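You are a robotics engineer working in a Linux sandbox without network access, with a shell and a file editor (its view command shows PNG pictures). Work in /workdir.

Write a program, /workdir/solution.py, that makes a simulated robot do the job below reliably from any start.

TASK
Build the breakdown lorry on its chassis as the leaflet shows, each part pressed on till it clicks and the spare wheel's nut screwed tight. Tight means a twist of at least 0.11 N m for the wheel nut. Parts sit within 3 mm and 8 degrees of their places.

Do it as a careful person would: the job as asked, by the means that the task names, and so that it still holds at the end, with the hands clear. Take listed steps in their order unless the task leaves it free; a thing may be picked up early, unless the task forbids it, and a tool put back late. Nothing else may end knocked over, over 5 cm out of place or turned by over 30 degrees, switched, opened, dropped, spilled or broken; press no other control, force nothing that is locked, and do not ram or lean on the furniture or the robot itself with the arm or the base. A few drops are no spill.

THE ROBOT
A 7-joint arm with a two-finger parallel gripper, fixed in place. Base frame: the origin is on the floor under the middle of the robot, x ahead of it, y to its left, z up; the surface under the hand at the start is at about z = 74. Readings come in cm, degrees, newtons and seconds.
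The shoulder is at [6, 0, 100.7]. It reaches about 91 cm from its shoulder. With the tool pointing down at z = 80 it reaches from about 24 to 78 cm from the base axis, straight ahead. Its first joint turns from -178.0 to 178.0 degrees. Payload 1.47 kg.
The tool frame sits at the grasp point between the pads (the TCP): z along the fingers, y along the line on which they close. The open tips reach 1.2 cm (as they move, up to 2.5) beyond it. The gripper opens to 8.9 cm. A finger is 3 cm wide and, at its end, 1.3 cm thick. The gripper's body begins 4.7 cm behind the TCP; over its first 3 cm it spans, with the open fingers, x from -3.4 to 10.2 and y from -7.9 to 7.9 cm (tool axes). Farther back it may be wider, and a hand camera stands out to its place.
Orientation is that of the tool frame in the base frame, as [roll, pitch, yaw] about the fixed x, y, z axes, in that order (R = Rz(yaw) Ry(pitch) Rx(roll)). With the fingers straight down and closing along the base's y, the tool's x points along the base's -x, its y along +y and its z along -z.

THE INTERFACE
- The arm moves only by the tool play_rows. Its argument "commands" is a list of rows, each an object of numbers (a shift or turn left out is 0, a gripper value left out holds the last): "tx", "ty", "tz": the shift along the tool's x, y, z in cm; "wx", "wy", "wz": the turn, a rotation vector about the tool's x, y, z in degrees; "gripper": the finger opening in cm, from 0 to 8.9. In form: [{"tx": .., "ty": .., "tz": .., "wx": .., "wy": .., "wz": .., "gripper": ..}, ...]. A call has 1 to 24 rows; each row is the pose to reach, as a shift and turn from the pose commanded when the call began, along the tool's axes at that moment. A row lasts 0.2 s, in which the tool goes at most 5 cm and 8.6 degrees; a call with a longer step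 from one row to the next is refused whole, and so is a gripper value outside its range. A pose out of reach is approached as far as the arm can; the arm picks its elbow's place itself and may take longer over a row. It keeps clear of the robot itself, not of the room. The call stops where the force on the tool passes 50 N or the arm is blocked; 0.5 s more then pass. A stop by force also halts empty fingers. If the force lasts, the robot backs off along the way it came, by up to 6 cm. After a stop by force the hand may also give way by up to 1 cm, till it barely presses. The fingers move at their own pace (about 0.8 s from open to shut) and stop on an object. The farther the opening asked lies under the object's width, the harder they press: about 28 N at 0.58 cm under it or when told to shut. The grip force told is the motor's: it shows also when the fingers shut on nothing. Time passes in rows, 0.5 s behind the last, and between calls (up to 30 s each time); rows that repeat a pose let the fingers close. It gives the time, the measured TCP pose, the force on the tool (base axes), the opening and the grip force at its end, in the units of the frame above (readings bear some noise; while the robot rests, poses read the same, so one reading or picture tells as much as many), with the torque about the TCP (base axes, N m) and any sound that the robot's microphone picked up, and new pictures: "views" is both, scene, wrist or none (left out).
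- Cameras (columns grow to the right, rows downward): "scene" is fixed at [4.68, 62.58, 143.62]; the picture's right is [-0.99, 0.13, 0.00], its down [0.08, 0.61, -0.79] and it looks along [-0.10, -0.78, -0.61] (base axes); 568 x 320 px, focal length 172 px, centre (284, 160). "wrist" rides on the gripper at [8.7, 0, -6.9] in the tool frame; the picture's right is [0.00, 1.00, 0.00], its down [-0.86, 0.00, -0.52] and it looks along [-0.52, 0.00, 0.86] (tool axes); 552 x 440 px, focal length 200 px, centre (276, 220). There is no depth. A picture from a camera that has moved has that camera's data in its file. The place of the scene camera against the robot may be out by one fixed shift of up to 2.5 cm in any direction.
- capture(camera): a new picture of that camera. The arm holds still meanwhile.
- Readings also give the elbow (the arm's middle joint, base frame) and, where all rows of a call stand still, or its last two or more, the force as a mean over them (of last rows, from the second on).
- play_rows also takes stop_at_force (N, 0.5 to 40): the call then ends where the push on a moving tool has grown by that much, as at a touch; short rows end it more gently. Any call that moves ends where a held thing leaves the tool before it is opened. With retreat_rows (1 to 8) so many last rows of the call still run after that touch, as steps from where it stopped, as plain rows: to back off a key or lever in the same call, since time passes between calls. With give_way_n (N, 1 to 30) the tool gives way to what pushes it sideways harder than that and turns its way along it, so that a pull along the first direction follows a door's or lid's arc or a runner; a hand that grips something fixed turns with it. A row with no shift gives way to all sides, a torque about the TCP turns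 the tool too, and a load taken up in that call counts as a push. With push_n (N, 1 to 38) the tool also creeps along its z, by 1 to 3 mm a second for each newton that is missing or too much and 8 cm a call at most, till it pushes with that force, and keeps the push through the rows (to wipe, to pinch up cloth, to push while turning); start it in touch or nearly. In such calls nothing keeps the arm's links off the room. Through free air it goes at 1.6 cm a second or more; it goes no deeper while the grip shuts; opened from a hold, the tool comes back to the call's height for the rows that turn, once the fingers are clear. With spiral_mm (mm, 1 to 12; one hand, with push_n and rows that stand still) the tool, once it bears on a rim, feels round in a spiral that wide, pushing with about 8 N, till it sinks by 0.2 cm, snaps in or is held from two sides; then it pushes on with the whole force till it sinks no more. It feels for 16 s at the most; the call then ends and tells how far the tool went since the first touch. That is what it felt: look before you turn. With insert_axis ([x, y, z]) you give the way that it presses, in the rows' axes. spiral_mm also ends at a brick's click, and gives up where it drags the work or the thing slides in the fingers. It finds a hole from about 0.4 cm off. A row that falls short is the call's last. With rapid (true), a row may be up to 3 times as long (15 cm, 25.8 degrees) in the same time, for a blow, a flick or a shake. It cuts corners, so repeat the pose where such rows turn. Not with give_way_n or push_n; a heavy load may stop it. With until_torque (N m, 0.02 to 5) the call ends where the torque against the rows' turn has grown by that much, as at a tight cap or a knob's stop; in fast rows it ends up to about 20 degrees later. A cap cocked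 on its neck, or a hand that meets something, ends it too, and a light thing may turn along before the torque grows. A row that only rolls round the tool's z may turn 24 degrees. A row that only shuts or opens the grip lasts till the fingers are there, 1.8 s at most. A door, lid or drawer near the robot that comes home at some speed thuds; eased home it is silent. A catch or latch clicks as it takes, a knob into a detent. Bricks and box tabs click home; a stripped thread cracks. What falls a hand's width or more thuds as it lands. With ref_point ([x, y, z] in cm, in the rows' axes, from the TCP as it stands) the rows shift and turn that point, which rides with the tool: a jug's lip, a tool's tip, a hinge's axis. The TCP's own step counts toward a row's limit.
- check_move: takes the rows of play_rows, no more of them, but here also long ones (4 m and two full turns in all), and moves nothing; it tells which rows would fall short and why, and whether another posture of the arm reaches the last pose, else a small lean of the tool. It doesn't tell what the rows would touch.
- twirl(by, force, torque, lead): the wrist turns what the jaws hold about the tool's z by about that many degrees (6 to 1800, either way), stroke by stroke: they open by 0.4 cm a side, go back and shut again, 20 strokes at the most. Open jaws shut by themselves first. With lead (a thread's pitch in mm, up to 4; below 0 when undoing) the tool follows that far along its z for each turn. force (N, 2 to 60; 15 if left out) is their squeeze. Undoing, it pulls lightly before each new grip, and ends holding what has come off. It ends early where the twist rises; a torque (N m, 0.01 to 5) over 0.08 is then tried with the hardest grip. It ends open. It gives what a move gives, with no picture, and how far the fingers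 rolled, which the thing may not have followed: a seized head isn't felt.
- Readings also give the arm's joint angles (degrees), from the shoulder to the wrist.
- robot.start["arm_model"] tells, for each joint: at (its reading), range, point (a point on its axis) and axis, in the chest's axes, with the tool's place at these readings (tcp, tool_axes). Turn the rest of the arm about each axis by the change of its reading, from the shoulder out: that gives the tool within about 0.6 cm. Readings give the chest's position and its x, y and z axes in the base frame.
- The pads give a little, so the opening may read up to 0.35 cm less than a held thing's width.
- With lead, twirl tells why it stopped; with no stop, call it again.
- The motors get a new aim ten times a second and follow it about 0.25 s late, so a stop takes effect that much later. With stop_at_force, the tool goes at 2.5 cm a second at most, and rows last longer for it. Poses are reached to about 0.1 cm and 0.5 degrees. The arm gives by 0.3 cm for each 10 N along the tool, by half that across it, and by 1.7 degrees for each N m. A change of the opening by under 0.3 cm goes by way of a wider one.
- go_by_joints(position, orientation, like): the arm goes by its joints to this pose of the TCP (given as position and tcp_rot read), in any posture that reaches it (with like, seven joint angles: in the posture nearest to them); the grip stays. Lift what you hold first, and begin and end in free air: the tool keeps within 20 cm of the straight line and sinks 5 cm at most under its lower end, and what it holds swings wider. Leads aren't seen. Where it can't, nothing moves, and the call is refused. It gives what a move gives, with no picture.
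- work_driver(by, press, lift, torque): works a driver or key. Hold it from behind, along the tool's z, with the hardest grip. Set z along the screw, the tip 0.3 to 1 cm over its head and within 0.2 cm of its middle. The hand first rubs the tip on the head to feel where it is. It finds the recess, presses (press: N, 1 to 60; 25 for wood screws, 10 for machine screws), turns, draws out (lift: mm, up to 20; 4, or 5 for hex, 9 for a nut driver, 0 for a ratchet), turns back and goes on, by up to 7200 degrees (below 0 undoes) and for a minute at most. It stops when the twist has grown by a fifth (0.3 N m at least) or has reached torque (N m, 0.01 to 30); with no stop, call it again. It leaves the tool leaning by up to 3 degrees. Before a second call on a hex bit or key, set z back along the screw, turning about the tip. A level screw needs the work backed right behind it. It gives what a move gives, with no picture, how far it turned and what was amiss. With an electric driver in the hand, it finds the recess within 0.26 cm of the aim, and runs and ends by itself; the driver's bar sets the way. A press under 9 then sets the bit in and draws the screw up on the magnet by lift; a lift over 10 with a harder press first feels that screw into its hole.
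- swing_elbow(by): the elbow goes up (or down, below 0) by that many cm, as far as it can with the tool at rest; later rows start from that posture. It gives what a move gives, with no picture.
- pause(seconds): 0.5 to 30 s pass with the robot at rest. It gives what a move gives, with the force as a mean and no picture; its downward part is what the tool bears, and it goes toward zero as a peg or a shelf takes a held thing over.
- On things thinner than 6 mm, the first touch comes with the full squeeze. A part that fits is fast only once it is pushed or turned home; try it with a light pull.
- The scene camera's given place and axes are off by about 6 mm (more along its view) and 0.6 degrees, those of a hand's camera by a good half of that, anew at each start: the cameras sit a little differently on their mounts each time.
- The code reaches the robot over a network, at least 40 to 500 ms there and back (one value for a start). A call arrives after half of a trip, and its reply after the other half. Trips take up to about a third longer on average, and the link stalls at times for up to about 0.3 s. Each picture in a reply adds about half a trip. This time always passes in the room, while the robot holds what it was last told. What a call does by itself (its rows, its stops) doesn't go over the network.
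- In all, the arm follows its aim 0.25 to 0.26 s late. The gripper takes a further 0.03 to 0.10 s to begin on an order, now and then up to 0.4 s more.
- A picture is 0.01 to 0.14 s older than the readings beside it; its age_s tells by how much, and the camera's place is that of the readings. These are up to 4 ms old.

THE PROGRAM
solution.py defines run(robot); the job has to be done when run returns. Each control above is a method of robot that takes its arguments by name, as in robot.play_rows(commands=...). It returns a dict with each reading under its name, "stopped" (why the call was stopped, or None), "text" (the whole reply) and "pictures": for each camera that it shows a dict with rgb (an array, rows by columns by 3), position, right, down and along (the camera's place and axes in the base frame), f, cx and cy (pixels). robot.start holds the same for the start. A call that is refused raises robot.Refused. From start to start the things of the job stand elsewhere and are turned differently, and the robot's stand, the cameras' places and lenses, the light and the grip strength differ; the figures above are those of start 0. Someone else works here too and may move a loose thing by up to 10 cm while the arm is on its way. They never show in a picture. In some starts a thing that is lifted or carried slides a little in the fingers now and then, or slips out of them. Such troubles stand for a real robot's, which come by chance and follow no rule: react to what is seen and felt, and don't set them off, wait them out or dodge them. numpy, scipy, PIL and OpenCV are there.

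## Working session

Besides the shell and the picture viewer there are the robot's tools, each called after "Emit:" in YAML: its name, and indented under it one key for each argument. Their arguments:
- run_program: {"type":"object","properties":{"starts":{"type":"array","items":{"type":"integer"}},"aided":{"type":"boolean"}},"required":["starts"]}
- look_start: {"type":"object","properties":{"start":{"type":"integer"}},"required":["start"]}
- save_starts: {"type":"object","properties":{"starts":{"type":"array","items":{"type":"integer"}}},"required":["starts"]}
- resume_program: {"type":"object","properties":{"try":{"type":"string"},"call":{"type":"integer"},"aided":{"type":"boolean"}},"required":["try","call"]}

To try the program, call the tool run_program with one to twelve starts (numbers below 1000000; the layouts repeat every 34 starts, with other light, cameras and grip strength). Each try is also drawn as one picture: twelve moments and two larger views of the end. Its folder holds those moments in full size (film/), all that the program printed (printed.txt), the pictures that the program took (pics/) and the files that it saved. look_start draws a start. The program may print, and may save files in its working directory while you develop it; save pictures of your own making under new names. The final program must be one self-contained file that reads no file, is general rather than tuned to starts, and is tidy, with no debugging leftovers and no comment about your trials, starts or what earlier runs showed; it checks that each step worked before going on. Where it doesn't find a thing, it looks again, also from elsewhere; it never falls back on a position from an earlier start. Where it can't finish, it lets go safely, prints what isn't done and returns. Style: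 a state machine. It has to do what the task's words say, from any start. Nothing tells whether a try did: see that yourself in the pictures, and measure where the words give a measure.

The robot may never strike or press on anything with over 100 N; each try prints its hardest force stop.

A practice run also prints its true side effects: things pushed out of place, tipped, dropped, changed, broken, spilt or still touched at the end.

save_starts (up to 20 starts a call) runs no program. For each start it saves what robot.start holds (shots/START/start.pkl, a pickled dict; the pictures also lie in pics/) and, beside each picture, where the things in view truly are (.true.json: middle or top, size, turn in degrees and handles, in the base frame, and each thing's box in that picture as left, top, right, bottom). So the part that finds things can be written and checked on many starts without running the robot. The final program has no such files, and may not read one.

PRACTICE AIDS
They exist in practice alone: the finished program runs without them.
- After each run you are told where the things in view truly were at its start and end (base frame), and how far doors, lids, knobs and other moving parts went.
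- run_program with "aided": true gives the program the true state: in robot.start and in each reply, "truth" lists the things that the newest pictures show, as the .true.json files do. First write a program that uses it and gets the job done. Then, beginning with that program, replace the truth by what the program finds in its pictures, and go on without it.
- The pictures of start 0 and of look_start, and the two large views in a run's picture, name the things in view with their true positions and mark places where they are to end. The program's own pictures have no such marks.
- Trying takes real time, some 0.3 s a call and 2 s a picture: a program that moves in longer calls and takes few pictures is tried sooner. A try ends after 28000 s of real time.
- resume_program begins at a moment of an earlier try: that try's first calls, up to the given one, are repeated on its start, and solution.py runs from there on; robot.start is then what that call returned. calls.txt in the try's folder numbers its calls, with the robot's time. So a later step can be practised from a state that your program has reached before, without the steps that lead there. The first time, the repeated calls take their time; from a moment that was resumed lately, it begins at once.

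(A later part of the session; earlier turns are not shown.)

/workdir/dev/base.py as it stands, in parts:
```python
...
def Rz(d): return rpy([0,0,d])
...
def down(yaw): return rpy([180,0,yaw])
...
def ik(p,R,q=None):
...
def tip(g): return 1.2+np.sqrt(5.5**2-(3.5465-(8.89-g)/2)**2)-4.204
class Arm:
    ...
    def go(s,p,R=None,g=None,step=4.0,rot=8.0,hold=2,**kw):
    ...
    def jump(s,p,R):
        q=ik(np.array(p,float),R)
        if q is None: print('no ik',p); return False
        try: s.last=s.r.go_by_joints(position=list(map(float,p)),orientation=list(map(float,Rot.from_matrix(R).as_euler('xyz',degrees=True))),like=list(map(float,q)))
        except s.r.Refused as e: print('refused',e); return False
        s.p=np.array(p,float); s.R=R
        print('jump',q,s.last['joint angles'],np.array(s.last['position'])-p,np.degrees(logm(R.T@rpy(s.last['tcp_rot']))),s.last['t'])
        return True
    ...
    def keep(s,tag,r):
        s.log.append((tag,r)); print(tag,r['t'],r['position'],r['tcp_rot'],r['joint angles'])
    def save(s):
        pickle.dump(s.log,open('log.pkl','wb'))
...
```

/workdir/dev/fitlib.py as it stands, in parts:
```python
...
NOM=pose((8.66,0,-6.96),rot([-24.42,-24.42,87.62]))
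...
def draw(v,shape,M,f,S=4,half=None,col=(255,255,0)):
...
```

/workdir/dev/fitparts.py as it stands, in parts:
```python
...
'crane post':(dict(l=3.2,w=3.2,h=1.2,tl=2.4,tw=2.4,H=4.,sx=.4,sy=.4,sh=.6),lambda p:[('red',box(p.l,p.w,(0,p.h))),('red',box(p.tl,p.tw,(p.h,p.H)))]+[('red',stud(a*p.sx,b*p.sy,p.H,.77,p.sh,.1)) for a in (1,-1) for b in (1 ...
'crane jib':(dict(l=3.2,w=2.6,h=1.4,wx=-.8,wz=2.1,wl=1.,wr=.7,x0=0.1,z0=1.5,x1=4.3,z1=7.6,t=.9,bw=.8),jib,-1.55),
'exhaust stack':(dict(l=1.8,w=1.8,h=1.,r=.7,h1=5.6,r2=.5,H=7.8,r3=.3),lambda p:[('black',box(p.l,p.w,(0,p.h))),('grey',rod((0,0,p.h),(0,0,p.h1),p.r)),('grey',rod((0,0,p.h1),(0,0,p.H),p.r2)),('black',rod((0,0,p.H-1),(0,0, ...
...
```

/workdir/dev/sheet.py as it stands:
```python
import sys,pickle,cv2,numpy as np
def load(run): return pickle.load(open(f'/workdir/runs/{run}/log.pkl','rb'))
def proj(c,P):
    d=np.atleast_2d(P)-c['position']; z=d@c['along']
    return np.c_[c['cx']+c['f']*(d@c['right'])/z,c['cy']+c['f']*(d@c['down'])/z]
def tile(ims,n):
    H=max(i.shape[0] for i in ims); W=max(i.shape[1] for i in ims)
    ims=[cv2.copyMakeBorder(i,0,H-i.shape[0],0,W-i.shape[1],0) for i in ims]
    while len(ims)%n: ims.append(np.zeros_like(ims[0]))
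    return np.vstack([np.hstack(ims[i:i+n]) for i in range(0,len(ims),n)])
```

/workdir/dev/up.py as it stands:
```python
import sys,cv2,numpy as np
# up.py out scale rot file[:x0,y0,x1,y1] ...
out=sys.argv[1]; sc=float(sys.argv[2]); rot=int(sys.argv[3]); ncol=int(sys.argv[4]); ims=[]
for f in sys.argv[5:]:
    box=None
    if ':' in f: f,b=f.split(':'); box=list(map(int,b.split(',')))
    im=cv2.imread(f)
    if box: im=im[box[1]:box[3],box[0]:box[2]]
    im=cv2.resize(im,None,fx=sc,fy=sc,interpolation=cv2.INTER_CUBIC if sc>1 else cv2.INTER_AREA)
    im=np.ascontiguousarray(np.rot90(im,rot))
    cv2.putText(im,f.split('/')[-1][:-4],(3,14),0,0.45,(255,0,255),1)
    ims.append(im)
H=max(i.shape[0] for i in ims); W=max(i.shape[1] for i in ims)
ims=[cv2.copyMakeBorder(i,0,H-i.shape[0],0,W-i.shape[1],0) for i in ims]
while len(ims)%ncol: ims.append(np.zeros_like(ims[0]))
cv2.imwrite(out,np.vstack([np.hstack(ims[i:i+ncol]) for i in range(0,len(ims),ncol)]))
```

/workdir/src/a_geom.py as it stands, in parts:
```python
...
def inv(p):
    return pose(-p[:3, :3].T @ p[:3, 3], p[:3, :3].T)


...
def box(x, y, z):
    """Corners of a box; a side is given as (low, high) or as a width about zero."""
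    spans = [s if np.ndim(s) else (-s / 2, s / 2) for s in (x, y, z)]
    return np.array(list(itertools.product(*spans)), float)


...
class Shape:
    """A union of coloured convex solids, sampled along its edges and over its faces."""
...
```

View /workdir/dev/v1.png

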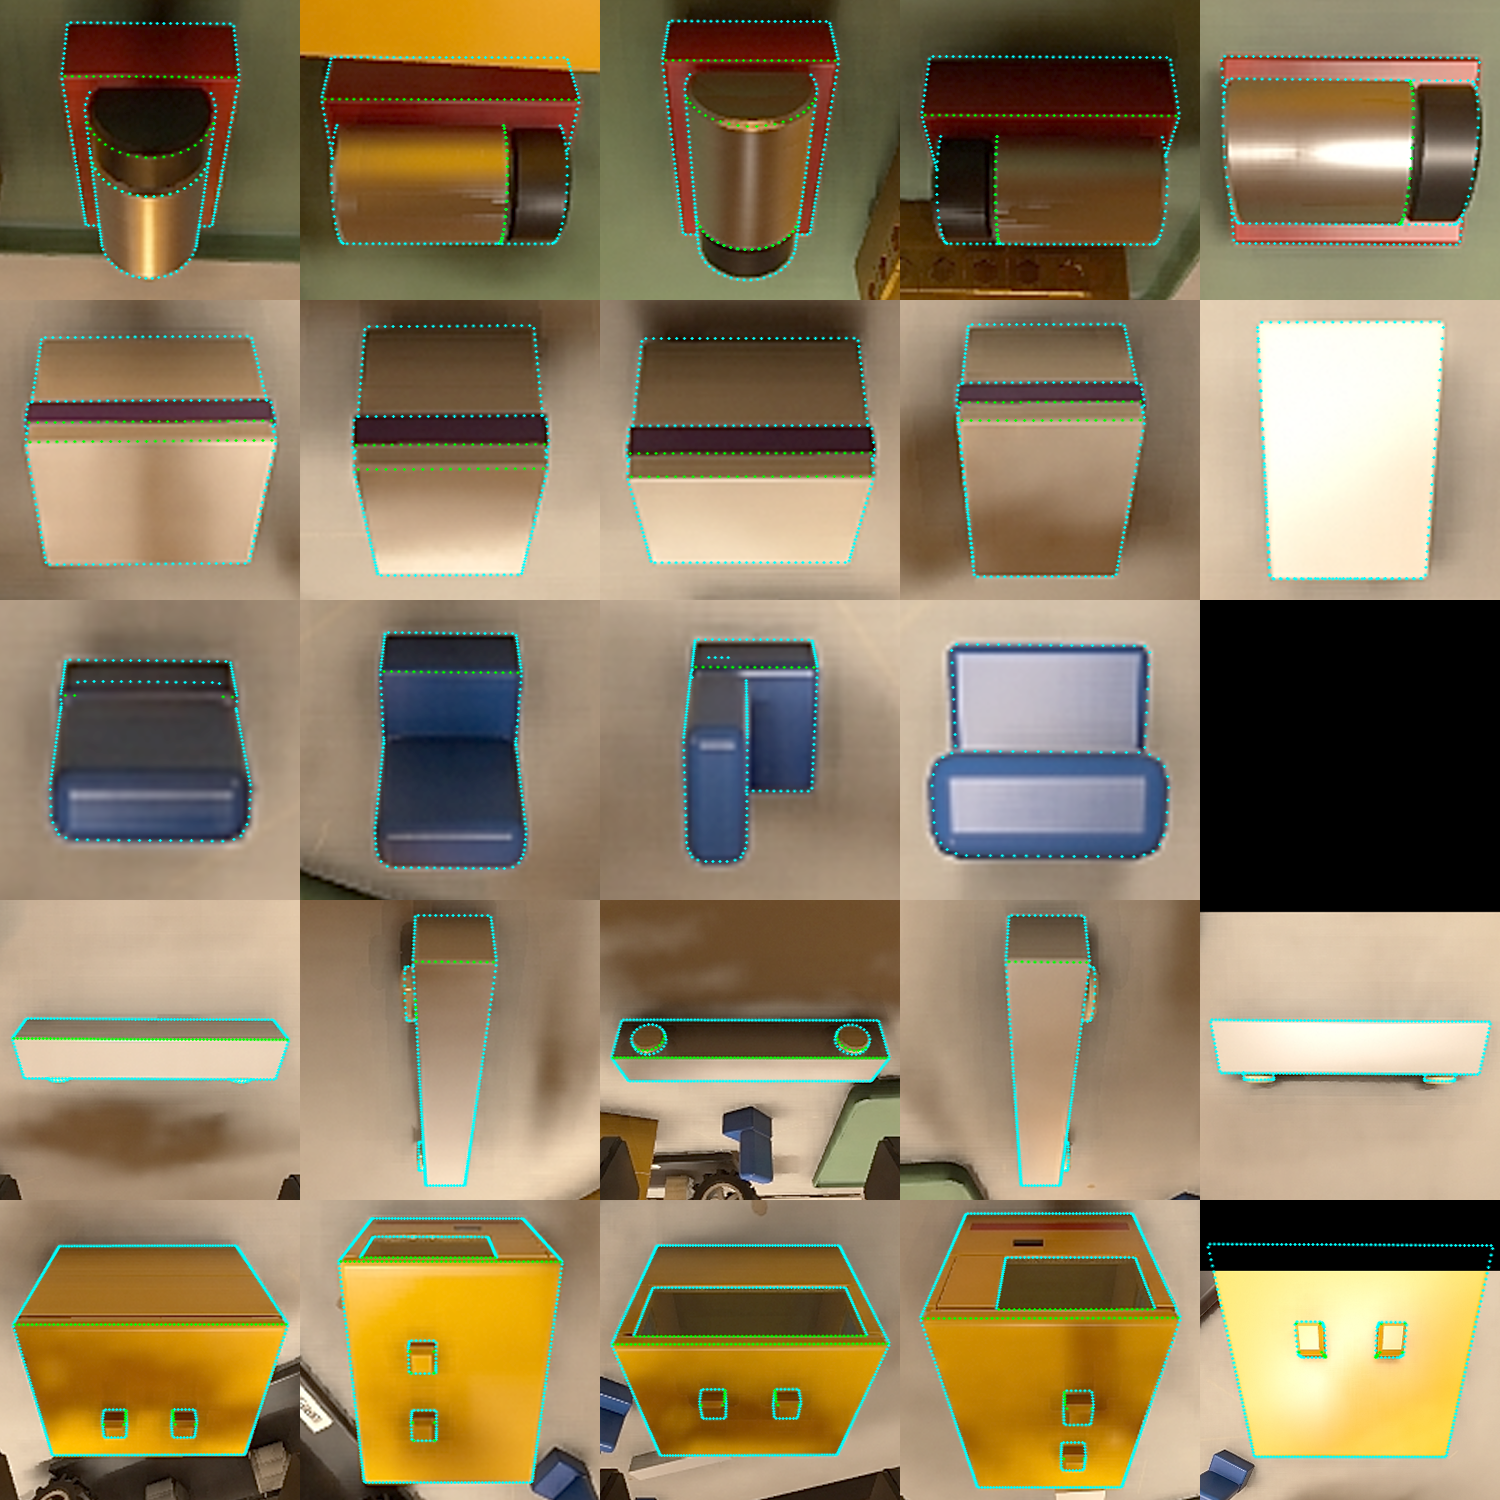

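View /workdir/dev/v2.png

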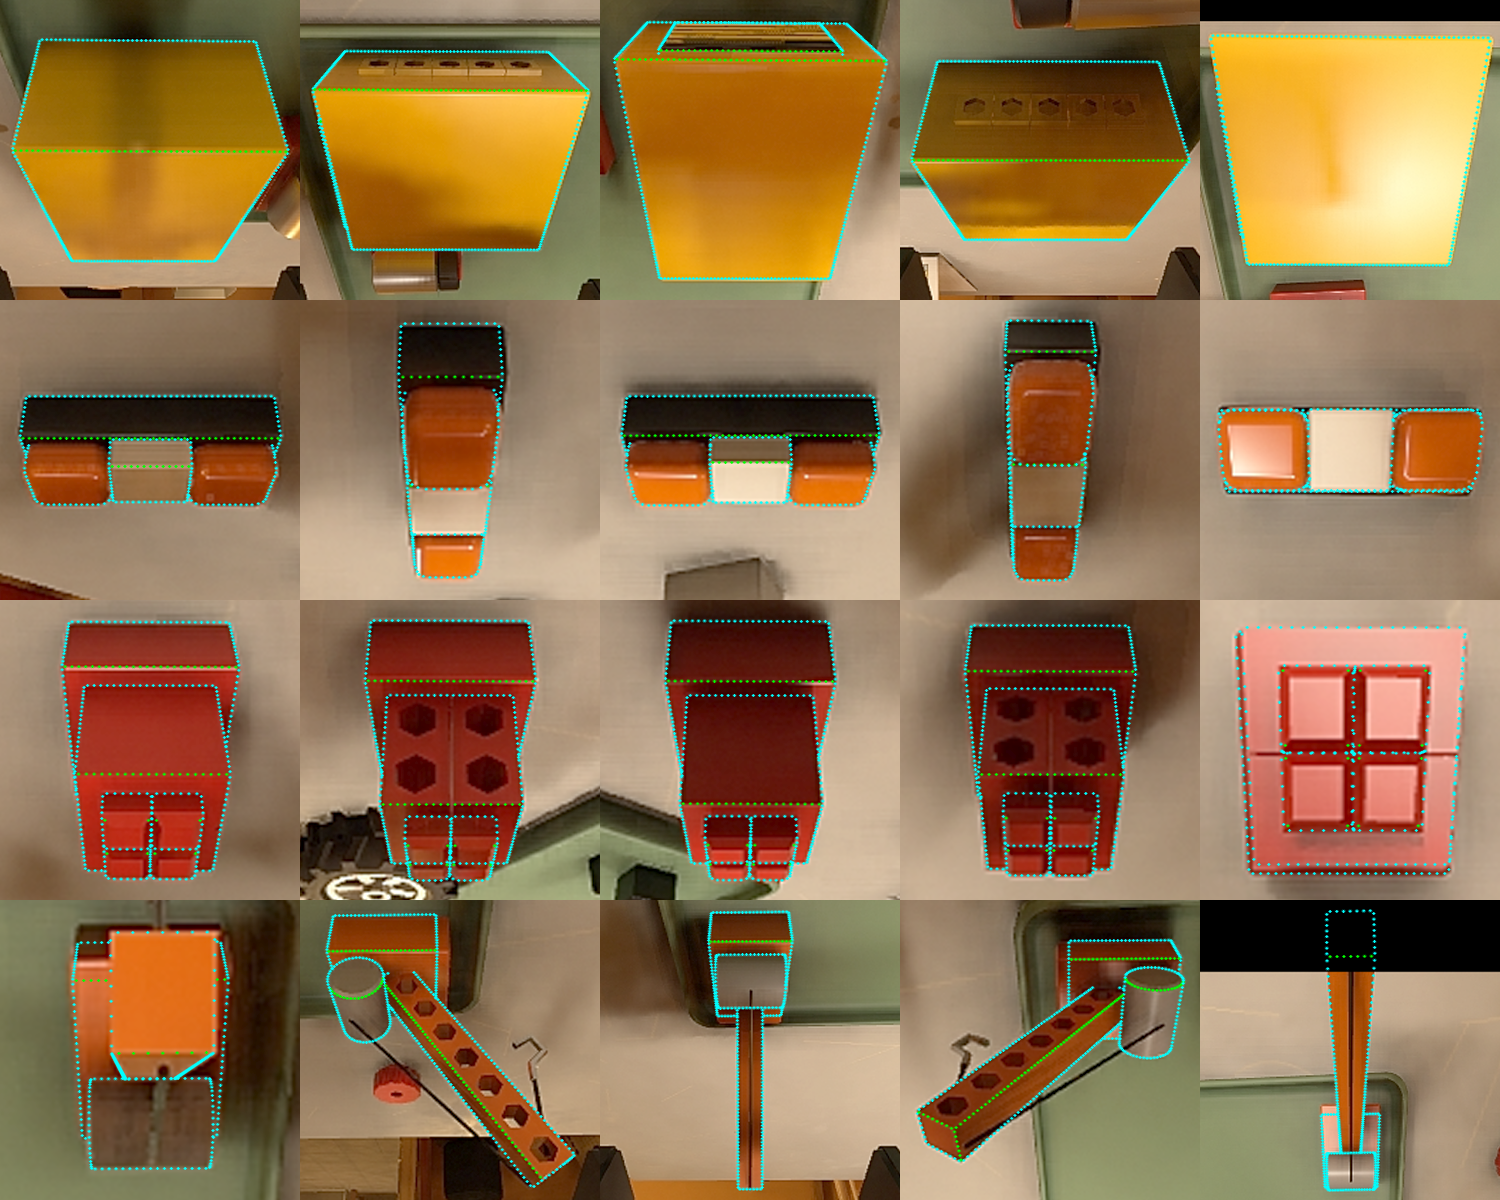

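View /workdir/dev/v3.png

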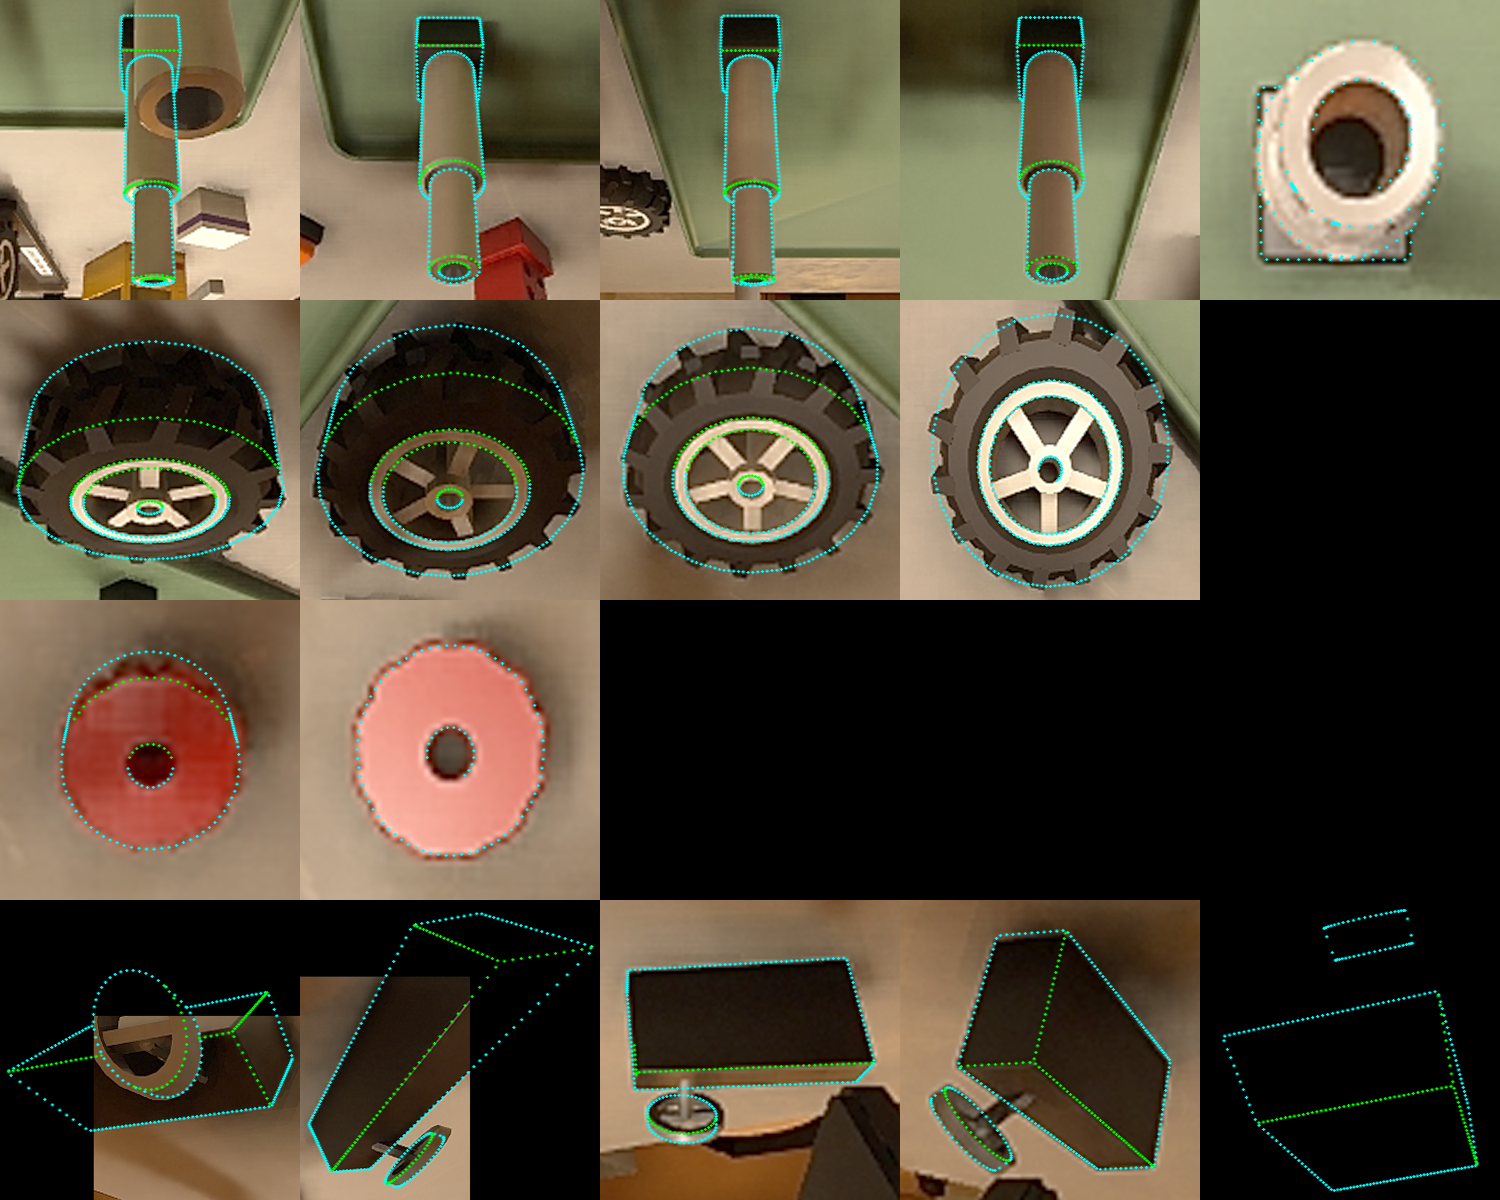

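```bash
cd /workdir/dev; sed -i "s/'crane jib':(dict(l=3.2,w=2.6,h=1.4,wx=-.8,wz=2.1,wl=1.,wr=.7,x0=0.1,z0=1.5,x1=4.3,z1=7.6,t=.9,bw=.8),jib,-1.55)/'crane jib':(dict(l=3.55,w=2.56,h=1.57,wx=-.93,wz=2.35,wl=1.,wr=.8,x0=0.05,z0=1.5,x1=4.0,z1=7.6,t=.95,bw=.87),jib,-1.3)/" fitparts.py; python3 fitparts.py jib
cd /workdir; cat dev/base.py > solution.py; cat >> solution.py <<'E'
# name, bbox->origin x offset, target, closing axis, width, grip centre(x,y), tip z, lead-in
PL=[('drive motor',0,(-10,0,0),'y',3.0,(0,0),.3),
('battery pack',0,(1.3,0,0),'y',3.4,(0,0),.9),
('dashboard',-.36,(-5.1,0,0),'y',5.2,(0,0),.9),
('lorry seat',0,(-1.9,1.43,0),'x',1.0,(.6,0),2.8),
('lorry seat',0,(-1.9,-1.43,0),'x',1.0,(.6,-.3),2.8),
('lorry cab',0,(-3.3,0,0),'x',6.0,(0,0),4.),
('front bumper',.15,(-14.6,0,0),'x',1.6,(0,0),.5),
('lorry bonnet',.07,(-10,0,0),'y',5.8,(0,0),1.6),
]
def short(r): return ' '.join(l for l in r['text'].split('\n') if not l.startswith(('chest','elbow','joint','truth')))[:600]
def run(robot):
    a=Arm(robot)
    T=robot.start['truth']
    ch=[t for t in T if t['name']=='lorry chassis'][0]; c=np.array(ch['centre']); c[2]=80.6; CR=Rz(ch['yaw'])
    used=[]
    for name,ox,tg,ax,w,gc,tz in PL:
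        t=[t for t in T if t['name']==name and t['centre'] not in used][0]; used.append(t['centre'])
        print('=====',name)
        def poses(t):
            PR=Rz(t['yaw']); o=np.array([*t['centre'][:2],t['foot_top_z'][0]])+PR@[ox,0,0]
            best=None
            for k in ((0,180) if ax=='y' else (90,-90)):
                G=down(k); g=np.array([*gc,tz+tip(w)])
                p1,R1,p2,R2=o+PR@g,PR@G,c+CR@(tg+g),CR@G
                q1,q2=ik(p1+[0,0,8],R1),ik(p2+[0,0,8],R2)
                if q1 is None or q2 is None: continue
                cost=max(abs(q1[6]),abs(q2[6]))
                if best is None or cost<best[0]: best=cost,p1,R1,p2,R2
            return best[1:]
        p1,R1,p2,R2=poses(t)
        a.jump([p1[0],p1[1],93],R1)
        r=a.go(p1+[0,0,6],R1,g=min(8.9,w+1.8),views='wrist'); a.keep(name+' pre',r)
        t=min([x for x in r['truth'] if x['name']==name],key=lambda x:np.linalg.norm(np.array(x['centre'])-t['centre'])); p1,R1,p2,R2=poses(t)
        r=a.go(p1+[0,0,6],R1)
        r=a.go(p1,R1,step=2); print(short(r))
        r=a.go(p1,R1,g=0,hold=4); print(short(r))
        r=a.go([p1[0],p1[1],94],R1,views='wrist'); a.keep(name+' held',r)
        a.jump([p2[0],p2[1],max(94,p2[2]+8)],R2)
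        r=a.go(p2+[0,0,1.0],R2,step=2,views='wrist'); a.keep(name+' over',r); print([x for x in r['truth'] if x['name']==name])
        print('target',p2)
        for dz in np.arange(.6,-1.0,-.15):
            r=a.go(p2+[0,0,dz],R2,hold=2); print('%.2f'%dz,np.array(r['position'])-p2,r['ft_force'],r['ft_torque'],r['stopped'],[(k,v) for k,v in r.items() if 'sound' in k or 'heard' in k])
            if r['ft_force'][2]>22: break
        print(short(r))
        a.go(np.array([*p2[:2],r['position'][2]]),R2)
        r=a.go(a.p,R2,g=w+.7,hold=3,views='wrist'); a.keep(name+' done',r); print(short(r)); print([x for x in r['truth'] if x['name']==name])
        a.go([p2[0],p2[1],95],R2)
    a.save()
E
```

```text
crane jib [-0.005  0.014  0.519] {'l': 3.5, 'w': 2.55, 'h': 1.68, 'wx': -0.92, 'wz': 2.35, 'wl': 1.01, 'wr': 0.79, 'x0': 0.21, 'z0': 1.73, 'x1': 4.02, 'z1': 7.6, 't': 0.99, 'bw': 0.87} 0.17 bbox [6.186 2.547 7.872] [6.3, 2.6, 7.9]
```

Emit:
run_program:
  starts: [14]
  aided: true

```text
start 14: the program crashed; ended at 98 s after 65 calls; force stops 1, the hardest at 50 N; side effects: none; picture: runs/007_start14/film.png
truly, at the start (base frame, cm): spare wheel middle [35.9, -31.0, 75.0], turned -138.0 degrees; drive motor middle [55.0, 41.8, 75.8], turned -87.0 degrees; lorry bonnet middle [61.3, 40.5, 76.3], turned -90.0 degrees; front bumper middle [35.0, 17.1, 74.8], turned -7.0 degrees; dashboard middle [34.0, 42.0, 75.9], turned 52.0 degrees; lorry seat middle [43.0, 16.0, 76.0], turned 117.0 degrees; lorry seat middle [28.6, 27.7, 76.0], turned 146.0 degrees; lorry cab middle [43.6, 5.4, 77.7], turned 149.0 degrees; battery pack middle [38.7, -6.9, 75.3], turned 64.0 degrees; exhaust stack middle [43.0, -19.5, 78.3], turned -89.0 degrees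; exhaust stack middle [43.0, -25.5, 78.3], turned -90.0 degrees; crane post middle [32.6, -22.7, 76.3], turned 38.0 degrees; crane jib middle [63.3, -37.9, 78.3], turned -2.0 degrees; light bar middle [32.6, -11.8, 74.9], turned 44.0 degrees; wheel nut middle [61.2, -46.7, 74.7], turned -37.0 degrees; lorry chassis middle [57.0, 3.0, 78.9], turned -90.0 degrees
truly, at the end (base frame, cm): spare wheel middle [35.9, -31.0, 75.0], turned -138.0 degrees; drive motor middle [55.9, 41.9, 75.8], turned -87.0 degrees; lorry bonnet middle [61.4, 40.5, 76.3], turned -90.0 degrees; front bumper middle [35.0, 17.1, 74.8], turned -7.0 degrees; dashboard middle [57.1, 7.7, 82.5], turned -91.0 degrees; lorry seat middle [43.0, 16.0, 76.0], turned 117.0 degrees; lorry seat middle [28.6, 27.7, 76.0], turned 146.0 degrees; lorry cab middle [43.6, 5.4, 77.7], turned 149.0 degrees; battery pack middle [43.4, -5.7, 75.3], turned 26.0 degrees; exhaust stack middle [43.0, -19.5, 78.3], turned -89.0 degrees; exhaust stack middle [43.0, -25.5, 78.3], turned -90.0 degrees; crane post middle [32.6, -22.7, 76.3], turned 38.0 degrees; crane jib middle [63.3, -37.9, 78.3], turned -2.0 degrees; light bar middle [32.6, -11.8, 74.9], turned 44.0 degrees; wheel nut middle [61.2, -46.7, 74.7], turned -37.0 degrees; lorry chassis middle [57.1, 3.0, 78.9], turned -90.0 degrees
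 0.08 -0.13 -0.03] [-2.4, -2.3, 7.5] [-0.09, 0.19, 0.02] None []
-0.60 [ 0.08 -0.13 -0.03] [-0.7, -3.4, 8.1] [-0.07, 0.16, 0.01] None []
-0.75 [ 0.08 -0.12 -0.03] [0.0, -3.3, 8.2] [-0.04, 0.24, -0.06] None []
STOP t: 93.5 | position: [57.08, 7.97, 83.7] | tcp_rot: [-180.0, 0.0, -90.3] | ft_force: [-3.3, -3.4, 14.1] | mean force: [-4.15, -4.15, 13.14] | ft_torque: [-0.06, 0.25, 0.0] | finger_gap: 5.19 | finger_force: 20.4 | joint angles: [10.5, 18.5, -1.7, 116.0, 0.7, 45.5, 98.7] | elbow: [20.12, 2.52, 126.78] | joints allow a turn about the tool's z of: [80.0, -310.0] | chest position: [-0.03, -0.02, 100.69] | chest axes: [[1.0, 0.0, 0.0003], [0.0, 1.0, 0.0001], [-0.0003, -0.0001, 1.0]] | stops so far: 1, the hardest at 50 N
-0.90 [ 0.08 -0.13 -0.03] [-3.3, -3.4, 14.1] [-0.06, 0.25, 0.0] None []
t: 93.5 position: [57.08, 7.97, 83.7] tcp_rot: [-180.0, 0.0, -90.3] ft_force: [-3.3, -3.4, 14.1] mean force: [-4.15, -4.15, 13.14] ft_torque: [-0.06, 0.25, 0.0] finger_gap: 5.19 finger_force: 20.4 stops so far: 1, the hardest at 50 N
dashboard done 96.7 [57.08, 7.98, 83.7] [180.0, -0.2, -90.3] [10.6, 18.4, -1.8, 116.0, 0.6, 45.6, 98.8]
t: 96.7 position: [57.08, 7.98, 83.7] tcp_rot: [180.0, -0.2, -90.3] ft_force: [0.2, 0.3, 0.5] mean force: [-0.11, -0.13, -0.15] ft_torque: [0.01, -0.01, 0.02] finger_gap: 5.92 finger_force: 0.1 stops so far: 1, the hardest at 50 N
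[{'name': 'dashboard', 'centre': [57.1, 7.7, 82.5], 'size': [2.1, 5.2, 3.8], 'yaw': -91.0, 'tilt': 0, 'foot_top_z': [80.6, 84.4]}]
STOP t: 98.3 | position: [57.1, 8.18, 94.14] | tcp_rot: [-180.0, -0.2, -89.8] | ft_force: [-0.5, 0.4, 0.8] | mean force: [-0.44, 0.2, 0.42] | ft_torque: [0.0, 0.0, -0.02] | finger_gap: 5.92 | finger_force: 0.1 | joint angles: [11.0, 10.3, -1.9, 108.6, 0.2, 61.1, 98.8] | elbow: [16.26, 1.84, 128.46] | joints allow a turn about the tool's z of: [80.0, -280.0] | chest position: [0.0, -0.01, 100.69] | chest axes: [[1.0, 0.0, 0.0], [0.0, 1.0, 0.0], [0.0, 0.0, 1.0]] | stops so far: 1, the hardest at 50 N
===== lorry seat
Traceback (most recent call last):
  File "solution.py", line 124, in run
    p1,R1,p2,R2=poses(t)
                ~~~~~^^^
  File "solution.py", line 123, in poses
    return best[1:]
           ~~~~^^^^
TypeError: 'NoneType' object is not subscriptable
```

```bash
cd /workdir; cut -c1-330 runs/007_start14/printed.txt | grep -v '^jump' | head -75
```

```text
===== drive motor
drive motor pre 4.2 [54.89, 41.65, 83.08] [180.0, -0.1, 93.1] [39.3, 41.7, 1.4, 80.0, -1.0, 58.3, -52.1]
STOP t: 7.7 | position: [55.63, 41.89, 78.22] | tcp_rot: [178.4, -0.3, 92.8] | ft_force: [1.0, -2.5, 12.9] | mean force: [1.45, -2.36, 12.6] | ft_torque: [0.02, -0.38, -0.16] | finger_gap: 5.3 | finger_force: 3.4 | joint angles: [39.5, 46.2, 1.1, 81.0, -2.0, 51.4, -51.2] | elbow: [24.92, 16.23, 116.8] | joints allow a turn about
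t: 7.7 position: [55.63, 41.89, 78.22] tcp_rot: [178.4, -0.3, 92.8] ft_force: [1.0, -2.5, 12.9] mean force: [1.45, -2.36, 12.6] ft_torque: [0.02, -0.38, -0.16] finger_gap: 5.3 finger_force: 3.4
STOP t: 9.3 | position: [55.09, 41.96, 78.02] | tcp_rot: [-179.4, -0.3, 93.2] | ft_force: [0.9, -1.8, 22.9] | mean force: [4.32, -0.84, 23.95] | ft_torque: [-0.12, 0.12, -0.02] | finger_gap: 3.12 | finger_force: 12.8 | joint angles: [38.8, 47.0, 2.1, 79.5, -1.2, 53.9, -52.3] | elbow: [25.47, 15.62, 116.7] | joints allow a turn a
t: 9.3 position: [55.09, 41.96, 78.02] tcp_rot: [-179.4, -0.3, 93.2] ft_force: [0.9, -1.8, 22.9] mean force: [4.32, -0.84, 23.95] ft_torque: [-0.12, 0.12, -0.02] finger_gap: 3.12 finger_force: 12.8
STOP t: 10.1 | position: [54.76, 41.92, 77.64] | tcp_rot: [-178.7, 0.0, 93.2] | ft_force: [-0.3, -0.5, 0.5] | ft_torque: [-0.05, 0.01, -0.04] | finger_gap: 2.6 | finger_force: 14.0 | joint angles: [38.7, 47.2, 2.4, 79.6, -1.2, 54.3, -52.1] | elbow: [25.34, 16.03, 116.78] | joints allow a turn about the tool's z of: [250.0, -140.
drive motor held 10.1 [54.76, 41.92, 77.64] [-178.7, 0.0, 93.2] [38.7, 47.2, 2.4, 79.6, -1.2, 54.3, -52.1]
drive motor over 13.6 [57.12, 12.96, 84.33] [-180.0, -0.1, 89.8] [15.4, 19.5, -1.3, 113.3, 0.8, 47.2, -76.2]
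[{'name': 'drive motor', 'centre': [55.9, 41.9, 75.8], 'size': [4.4, 3.0, 2.9], 'yaw': -87.0, 'tilt': 0, 'foot_top_z': [74.4, 77.3]}]
target [57.   13.   83.36]
0.60 [0.06 0.   0.57] [-0.1, 0.0, 0.4] [-0.01, 0.05, -0.02] None []
0.45 [0.04 0.02 0.47] [0.9, -0.4, 0.5] [-0.02, -0.01, -0.04] None []
0.30 [0.07 0.01 0.26] [0.5, -1.2, -0.3] [-0.01, 0.0, -0.04] None []
0.15 [0.05 0.   0.16] [0.0, 0.1, -0.9] [-0.01, -0.01, -0.04] None []
-0.00 [-0.11  0.02 -0.05] [-2.4, -0.2, 0.2] [0.05, -0.15, -0.03] None []
STOP t: 20.7 | position: [57.19, 13.05, 83.62] | tcp_rot: [180.0, -0.1, 89.8] | ft_force: [-0.7, -0.6, 2.0] | mean force: [0.33, 1.92, 4.96] | ft_torque: [-0.04, 0.02, 0.01] | finger_gap: 0.0 | finger_force: 16.5 | joint angles: [15.4, 20.3, -1.2, 113.4, 0.7, 46.3, -76.1] | elbow: [20.66, 4.02, 126.5] | joints allow a turn about
-0.15 [0.19 0.05 0.26] [-0.7, -0.6, 2.0] [-0.04, 0.02, 0.01] stopped in row 3: the force on the tool passed its limit at 50 N (the readings are from after the stop); the commanded pose is now the measured one []
-0.30 [0.17 0.05 0.25] [-0.4, 0.1, 9.2] [-0.07, 0.07, 0.02] None []
-0.45 [0.18 0.05 0.25] [-0.3, -1.0, 11.7] [-0.08, 0.13, -0.02] None []
STOP t: 24.2 | position: [57.18, 13.05, 83.61] | tcp_rot: [179.7, -0.1, 89.8] | ft_force: [-3.0, -1.2, 13.7] | mean force: [-3.3, -1.43, 13.93] | ft_torque: [-0.07, 0.14, 0.01] | finger_gap: 0.0 | finger_force: 14.6 | joint angles: [15.4, 20.2, -1.2, 113.7, 0.6, 45.8, -75.9] | elbow: [20.31, 3.85, 126.49] | joints allow a turn a
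-0.60 [0.18 0.05 0.25] [-3.0, -1.2, 13.7] [-0.07, 0.14, 0.01] None []
STOP t: 25.4 | position: [57.19, 13.05, 83.61] | tcp_rot: [179.7, 0.0, 90.1] | ft_force: [-9.1, -1.7, 28.9] | mean force: [-8.78, -2.51, 28.72] | ft_torque: [-0.08, 0.31, -0.12] | finger_gap: 0.0 | finger_force: 15.1 | joint angles: [15.3, 20.3, -1.1, 113.5, 0.5, 46.0, -76.1] | elbow: [20.92, 3.78, 126.38] | joints allow a turn 
-0.75 [0.19 0.05 0.25] [-9.1, -1.7, 28.9] [-0.08, 0.31, -0.12] None []
t: 25.4 position: [57.19, 13.05, 83.61] tcp_rot: [179.7, 0.0, 90.1] ft_force: [-9.1, -1.7, 28.9] mean force: [-8.78, -2.51, 28.72] ft_torque: [-0.08, 0.31, -0.12] finger_gap: 0.0 finger_force: 15.1 stops so far: 1, the hardest at 50 N
drive motor done 29.0 [57.22, 13.07, 83.59] [179.6, -0.1, 90.1] [15.2, 20.2, -1.0, 113.7, 0.4, 45.7, -76.1]
t: 29.0 position: [57.22, 13.07, 83.59] tcp_rot: [179.6, -0.1, 90.1] ft_force: [-1.3, 0.6, 0.2] mean force: [0.07, -0.15, 0.18] ft_torque: [0.0, -0.03, 0.0] finger_gap: 3.66 finger_force: 0.0 stops so far: 1, the hardest at 50 N
[{'name': 'drive motor', 'centre': [55.9, 41.9, 75.8], 'size': [4.4, 3.0, 2.9], 'yaw': -87.0, 'tilt': 0, 'foot_top_z': [74.4, 77.3]}]
STOP t: 30.6 | position: [56.7, 13.03, 93.05] | tcp_rot: [-179.7, 0.2, 90.1] | ft_force: [0.5, 0.0, 0.2] | mean force: [-0.63, -0.24, 0.53] | ft_torque: [0.01, -0.02, -0.01] | finger_gap: 3.66 | finger_force: 0.2 | joint angles: [14.9, 12.3, -0.5, 107.8, 0.0, 60.3, -75.7] | elbow: [17.08, 3.25, 128.23] | joints allow a turn abou
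===== battery pack
battery pack pre 33.8 [38.69, -6.78, 83.31] [-180.0, 0.0, 64.2] [-11.5, -12.5, -0.3, 155.0, -0.1, 37.5, -75.9]
t: 36.6 position: [38.81, -6.96, 77.24] tcp_rot: [-180.0, 0.0, 64.2] ft_force: [0.1, 0.0, -0.5] mean force: [0.07, -0.1, -0.32] ft_torque: [-0.01, 0.0, 0.01] finger_gap: 5.2 finger_force: 0.0 stops so far: 1, the hardest at 50 N
t: 38.6 position: [38.8, -6.96, 77.24] tcp_rot: [-180.0, 0.0, 64.2] ft_force: [0.5, 1.1, -0.9] mean force: [-0.2, 0.05, -0.13] ft_torque: [0.02, 0.0, -0.01] finger_gap: 3.37 finger_force: 20.8 stops so far: 1, the hardest at 50 N
battery pack held 40.6 [38.79, -7.01, 93.78] [-180.0, 0.0, 64.2] [-10.8, -24.5, -1.2, 145.7, -0.5, 58.9, -75.8]
STOP t: 45.5 | position: [49.98, -2.81, 86.06] | tcp_rot: [179.8, 0.2, -28.3] | ft_force: [-0.9, 0.1, -0.2] | mean force: [0.41, 0.21, -0.39] | ft_torque: [0.01, 0.02, -0.03] | finger_gap: 0.02 | finger_force: 17.5 | joint angles: [-7.1, 3.4, 3.5, 131.9, -0.4, 45.0, 25.0] | elbow: [13.02, -0.67, 129.74] | joints allow a turn abo
battery pack over 45.5 [49.98, -2.81, 86.06] [179.8, 0.2, -28.3] [-7.1, 3.4, 3.5, 131.9, -0.4, 45.0, 25.0]
[{'name': 'battery pack', 'centre': [43.4, -5.7, 75.3], 'size': [2.6, 3.4, 2.6], 'yaw': 26.0, 'tilt': 0, 'foot_top_z': [74.0, 76.6]}]
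target [57.    1.7  83.94]
0.60 [ 0.09 -0.06  0.66] [0.1, 0.4, -0.2] [0.02, -0.03, 0.02] None []
0.45 [ 0.04 -0.04  0.54] [-0.1, -0.5, 0.1] [0.03, 0.02, -0.02] None []
0.30 [ 0.05 -0.06  0.41] [0.9, 0.0, -0.3] [0.0, -0.01, 0.0] None []
0.15 [ 0.05 -0.03  0.23] [0.3, -0.4, -0.1] [-0.04, 0.04, -0.02] None []
-0.00 [ 0.05 -0.04  0.11] [-0.1, -0.4, 0.0] [-0.01, -0.01, 0.03] None []
-0.15 [ 0.04 -0.07 -0.08] [0.6, 0.2, 0.1] [0.01, -0.01, 0.01] None []
-0.30 [ 0.03 -0.03 -0.22] [0.0, -0.3, 0.2] [-0.01, 0.03, -0.04] None []
-0.45 [ 0.03 -0.03 -0.29] [-0.5, 0.3, 2.6] [-0.03, 0.02, -0.01] None []
-0.60 [ 0.02 -0.03 -0.29] [0.3, -0.4, 4.0] [0.0, 0.0, -0.02] None []
-0.75 [ 0.02 -0.03 -0.3 ] [-1.4, -0.5, 8.0] [0.01, 0.02, 0.0] None []
-0.90 [ 0.02 -0.03 -0.3 ] [-3.4, -1.2, 8.7] [-0.01, 0.09, 0.02] None []
t: 60.0 position: [57.02, 1.67, 83.64] tcp_rot: [-179.9, -0.1, -90.0] ft_force: [-3.4, -1.2, 8.7] mean force: [-2.44, -0.7, 9.21] ft_torque: [-0.01, 0.09, 0.02] finger_gap: 0.02 finger_force: 15.0 stops so far: 1, the hardest at 50 N
battery pack done 63.0 [56.98, 1.68, 83.73] [179.9, -0.1, -90.0] [1.9, 17.3, 0.1, 117.6, -0.2, 45.3, 92.1]
t: 63.0 position: [56.98, 1.68, 83.73] tcp_rot: [179.9, -0.1, -90.0] ft_force: [0.0, -0.3, -0.9] mean force: [0.17, -0.14, 0.05] ft_torque: [-0.03, 0.04, 0.01] finger_gap: 4.06 finger_force: 0.1 stops so far: 1, the hardest at 50 N
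[{'name': 'battery pack', 'centre': [43.4, -5.7, 75.3], 'size': [2.6, 3.4, 2.6], 'yaw': 26.0, 'tilt': 0, 'foot_top_z': [74.0, 76.6]}]
===== dashboard
dashboard pre 68.8 [33.75, 41.75, 83.09] [180.0, 0.1, 52.1] [54.2, 16.5, 2.3, 120.0, -0.9, 43.6, 4.9]
t: 71.7 position: [33.87, 41.86, 77.08] tcp_rot: [180.0, 0.1, 52.1] ft_force: [-0.3, -0.8, -0.3] mean force: [-0.02, -0.02, -0.2] ft_torque: [0.0, -0.03, -0.01] finger_gap: 6.98 finger_force: 0.1 stops so far: 1, the hardest at 50 N
t: 73.7 position: [33.87, 41.85, 77.09] tcp_rot: [180.0, 0.1, 52.1] ft_force: [0.0, 0.2, -0.2] mean force: [-0.2, -0.17, 0.02] ft_torque: [-0.01, 0.03, 0.02] finger_gap: 5.19 finger_force: 20.8 stops so far: 1, the hardest at 50 N
dashboard held 75.7 [33.9, 41.67, 94.1] [180.0, 0.1, 52.1] [55.2, 7.4, 1.0, 112.4, -0.1, 60.3, 4.2]
dashboard over 80.4 [56.94, 8.13, 84.75] [-179.9, 0.1, -90.2] [10.5, 17.1, -1.6, 116.0, 0.7, 46.8, 98.7]
[{'name': 'dashboard', 'centre': [56.9, 7.9, 83.6], 'size': [2.1, 5.2, 3.8], 'yaw': -91.0, 'tilt': 0, 'foot_top_z': [81.7, 85.5]}]
target [57.    8.1  83.73]
0.60 [-0.04  0.04  0.74] [-0.2, -0.6, -0.7] [-0.03, -0.03, 0.0] None []
0.45 [-0.05  0.01  0.52] [0.7, -0.1, -0.9] [0.02, -0.06, 0.03] None []
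0.30 [-0.03 -0.02  0.37] [0.4, -0.4, -0.9] [-0.03, 0.04, 0.02] None []
0.15 [ 0.05 -0.08  0.3 ] [-1.0, -2.6, 1.6] [-0.09, 0.03, 0.03] None []
-0.00 [ 0.06 -0.1   0.08] [0.5, -3.5, 1.0] [-0.11, -0.03, 0.04] None []
-0.15 [ 0.08 -0.13 -0.03] [0.8, -2.9, 2.1] [-0.04, 0.07, 0.03] None [('heard', 'snap')]
-0.30 [ 0.08 -0.13 -0.03] [1.6, -4.1, 4.2] [-0.01, 0.25, -0.02] None []
-0.45 [ 0.08 -0.13 -0.03] [-2.4, -2.3, 7.5] [-0.09, 0.19, 0.02] None []
-0.60 [ 0.08 -0.13 -0.03] [-0.7, -3.4, 8.1] [-0.07, 0.16, 0.01] None []
-0.75 [ 0.08 -0.12 -0.03] [0.0, -3.3, 8.2] [-0.04, 0.24, -0.06] None []
STOP t: 93.5 | position: [57.08, 7.97, 83.7] | tcp_rot: [-180.0, 0.0, -90.3] | ft_force: [-3.3, -3.4, 14.1] | mean force: [-4.15, -4.15, 13.14] | ft_torque: [-0.06, 0.25, 0.0] | finger_gap: 5.19 | finger_force: 20.4 | joint angles: [10.5, 18.5, -1.7, 116.0, 0.7, 45.5, 98.7] | elbow: [20.12, 2.52, 126.78] | joints allow a turn ab
-0.90 [ 0.08 -0.13 -0.03] [-3.3, -3.4, 14.1] [-0.06, 0.25, 0.0] None []
t: 93.5 position: [57.08, 7.97, 83.7] tcp_rot: [-180.0, 0.0, -90.3] ft_force: [-3.3, -3.4, 14.1] mean force: [-4.15, -4.15, 13.14] ft_torque: [-0.06, 0.25, 0.0] finger_gap: 5.19 finger_force: 20.4 stops so far: 1, the hardest at 50 N
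dashboard done 96.7 [57.08, 7.98, 83.7] [180.0, -0.2, -90.3] [10.6, 18.4, -1.8, 116.0, 0.6, 45.6, 98.8]
```

```bash
cd /workdir; grep -m1 'STOP t: 7.7' runs/007_start14/printed.txt | cut -c330-; grep -m1 'STOP t: 45.5' runs/007_start14/printed.txt | cut -c330-;  grep -m1 'STOP t: 10.1' runs/007_start14/printed.txt | cut -c330-; cd runs/007_start14/pics; ls *wrist.png | head -20 | tr '\n' ' '; python3 /workdir/dev/up.py /workdir/dev/v.png 1 0 3 $(ls 0*_wrist.png | sed -n '2p;3p;7p;11p;12p;13p')
```

```text
t the tool's z of: [250.0, -140.0] | chest position: [-0.02, -0.03, 100.73] | chest axes: [[1.0, 0.0, 0.0002], [0.0, 1.0, 0.0002], [-0.0002, -0.0002, 1.0]]
out the tool's z of: [150.0, -200.0] | chest position: [0.0, -0.01, 100.69] | chest axes: [[1.0, 0.0, 0.0], [0.0, 1.0, 0.0], [0.0, 0.0, 1.0]] | stops so far: 1, the hardest at 50 N
.0] | chest position: [-0.0, -0.01, 100.73] | chest axes: [[1.0, 0.0, -0.0001], [0.0, 1.0, 0.0], [0.0001, 0.0, 1.0]] | stopped in row 1: the held thing left the tool; the commanded pose is now the measured one
000_wrist.png 002_wrist.png 007_wrist.png 010_wrist.png 024_wrist.png 028_wrist.png 033_wrist.png 036_wrist.png 052_wrist.png 056_wrist.png 061_wrist.png 063_wrist.png 079_wrist.png 
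```

View /workdir/dev/v.png

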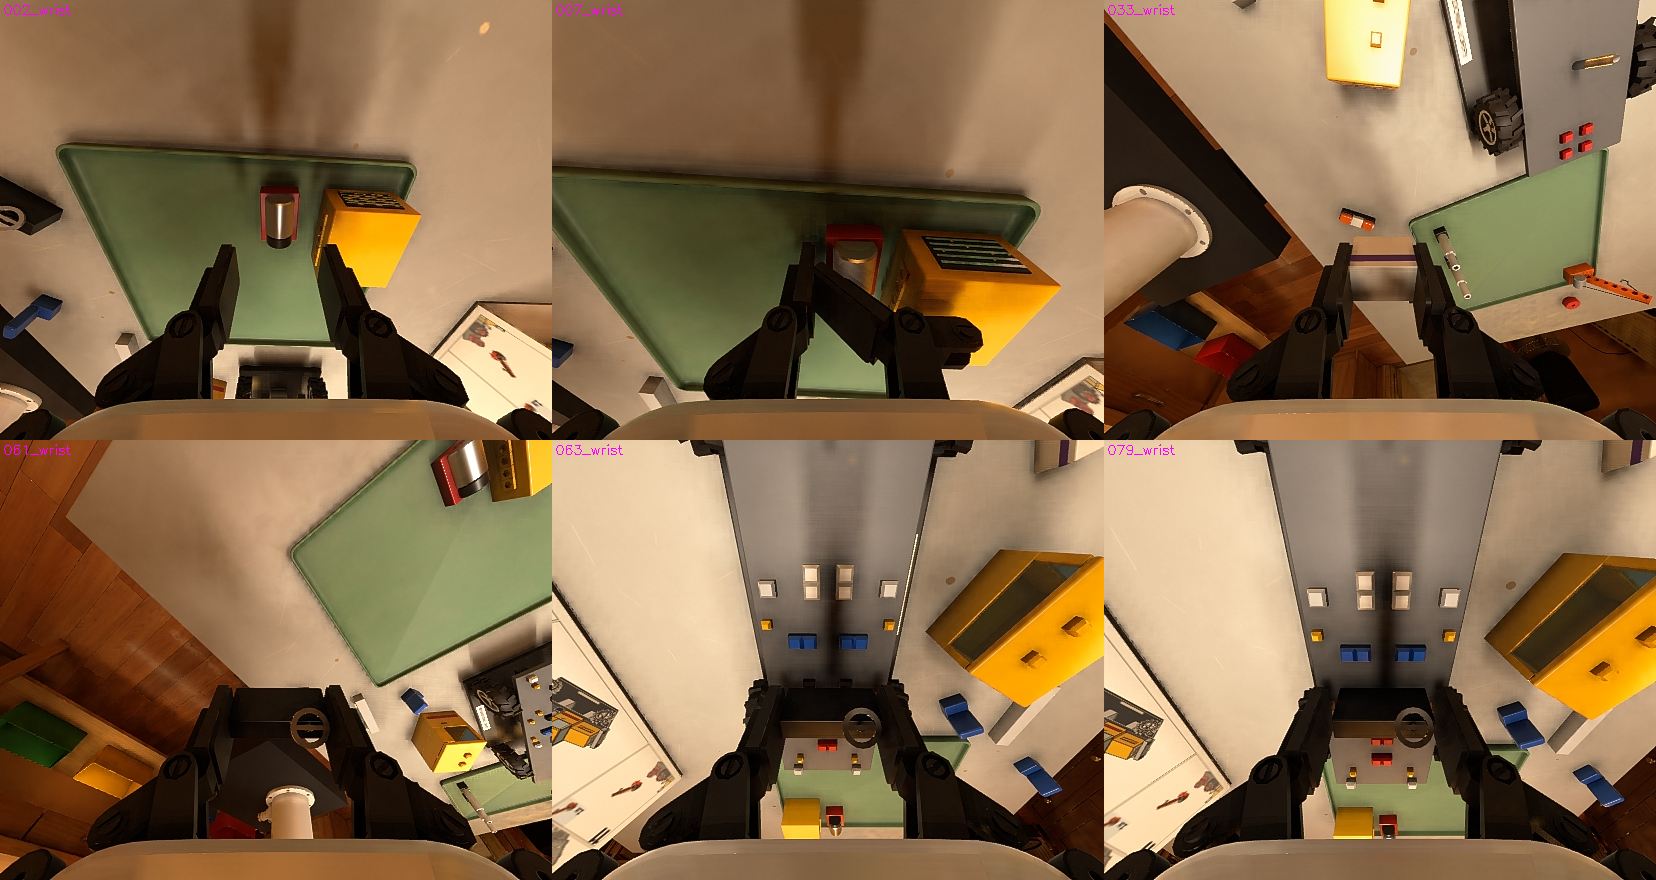

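```bash
cd /workdir/dev; cat > fing.py <<'E'
from fitlib import *
import json
D,f,_,_=pickle.load(open('cal14_tool.pkl','rb')); print(NOM@D)
def tip(g): return 1.2+np.sqrt(5.5**2-(3.5465-(8.89-g)/2)**2)-4.204
def hand(g):
    t=tip(g); S=[]
    for s in (1,-1):
        S.append(('black',box(3.0,(s*g/2,s*(g/2+.62)),(t-3.9,t))))
        S.append(('black',np.array([(x,s*(g/2+y),t-d) for x in (-1.5,1.5) for y,d in ((.6,3.0),(.3,4.8),(1.1,5.4),(2.6,7.),(3.45,6.1),(3.2,5.4),(1.3,3.6))])))
    return Shape(S,.12)
class W: pass
ims=[]
for fn,g in (('002',4.8),('000',8.89),('033',3.37)):
    v=W(); v.rgb=cv2.imread(f'../runs/007_start14/pics/{fn}_wrist.png')[:,:,::-1]; v.rgb=(255*(v.rgb/255.)**.6).astype(np.uint8)
    ims.append(draw(v,hand(g),inv(NOM@D),f,3.2)[730:1330,:])
cv2.imwrite('v.png',np.vstack(ims))
E
python3 fing.py
```

```text
[[ 0.001 -0.857 -0.515  8.231]
 [ 1.    -0.001  0.002 -0.186]
 [-0.002 -0.515  0.857 -6.45 ]
 [ 0.     0.     0.     1.   ]]
```

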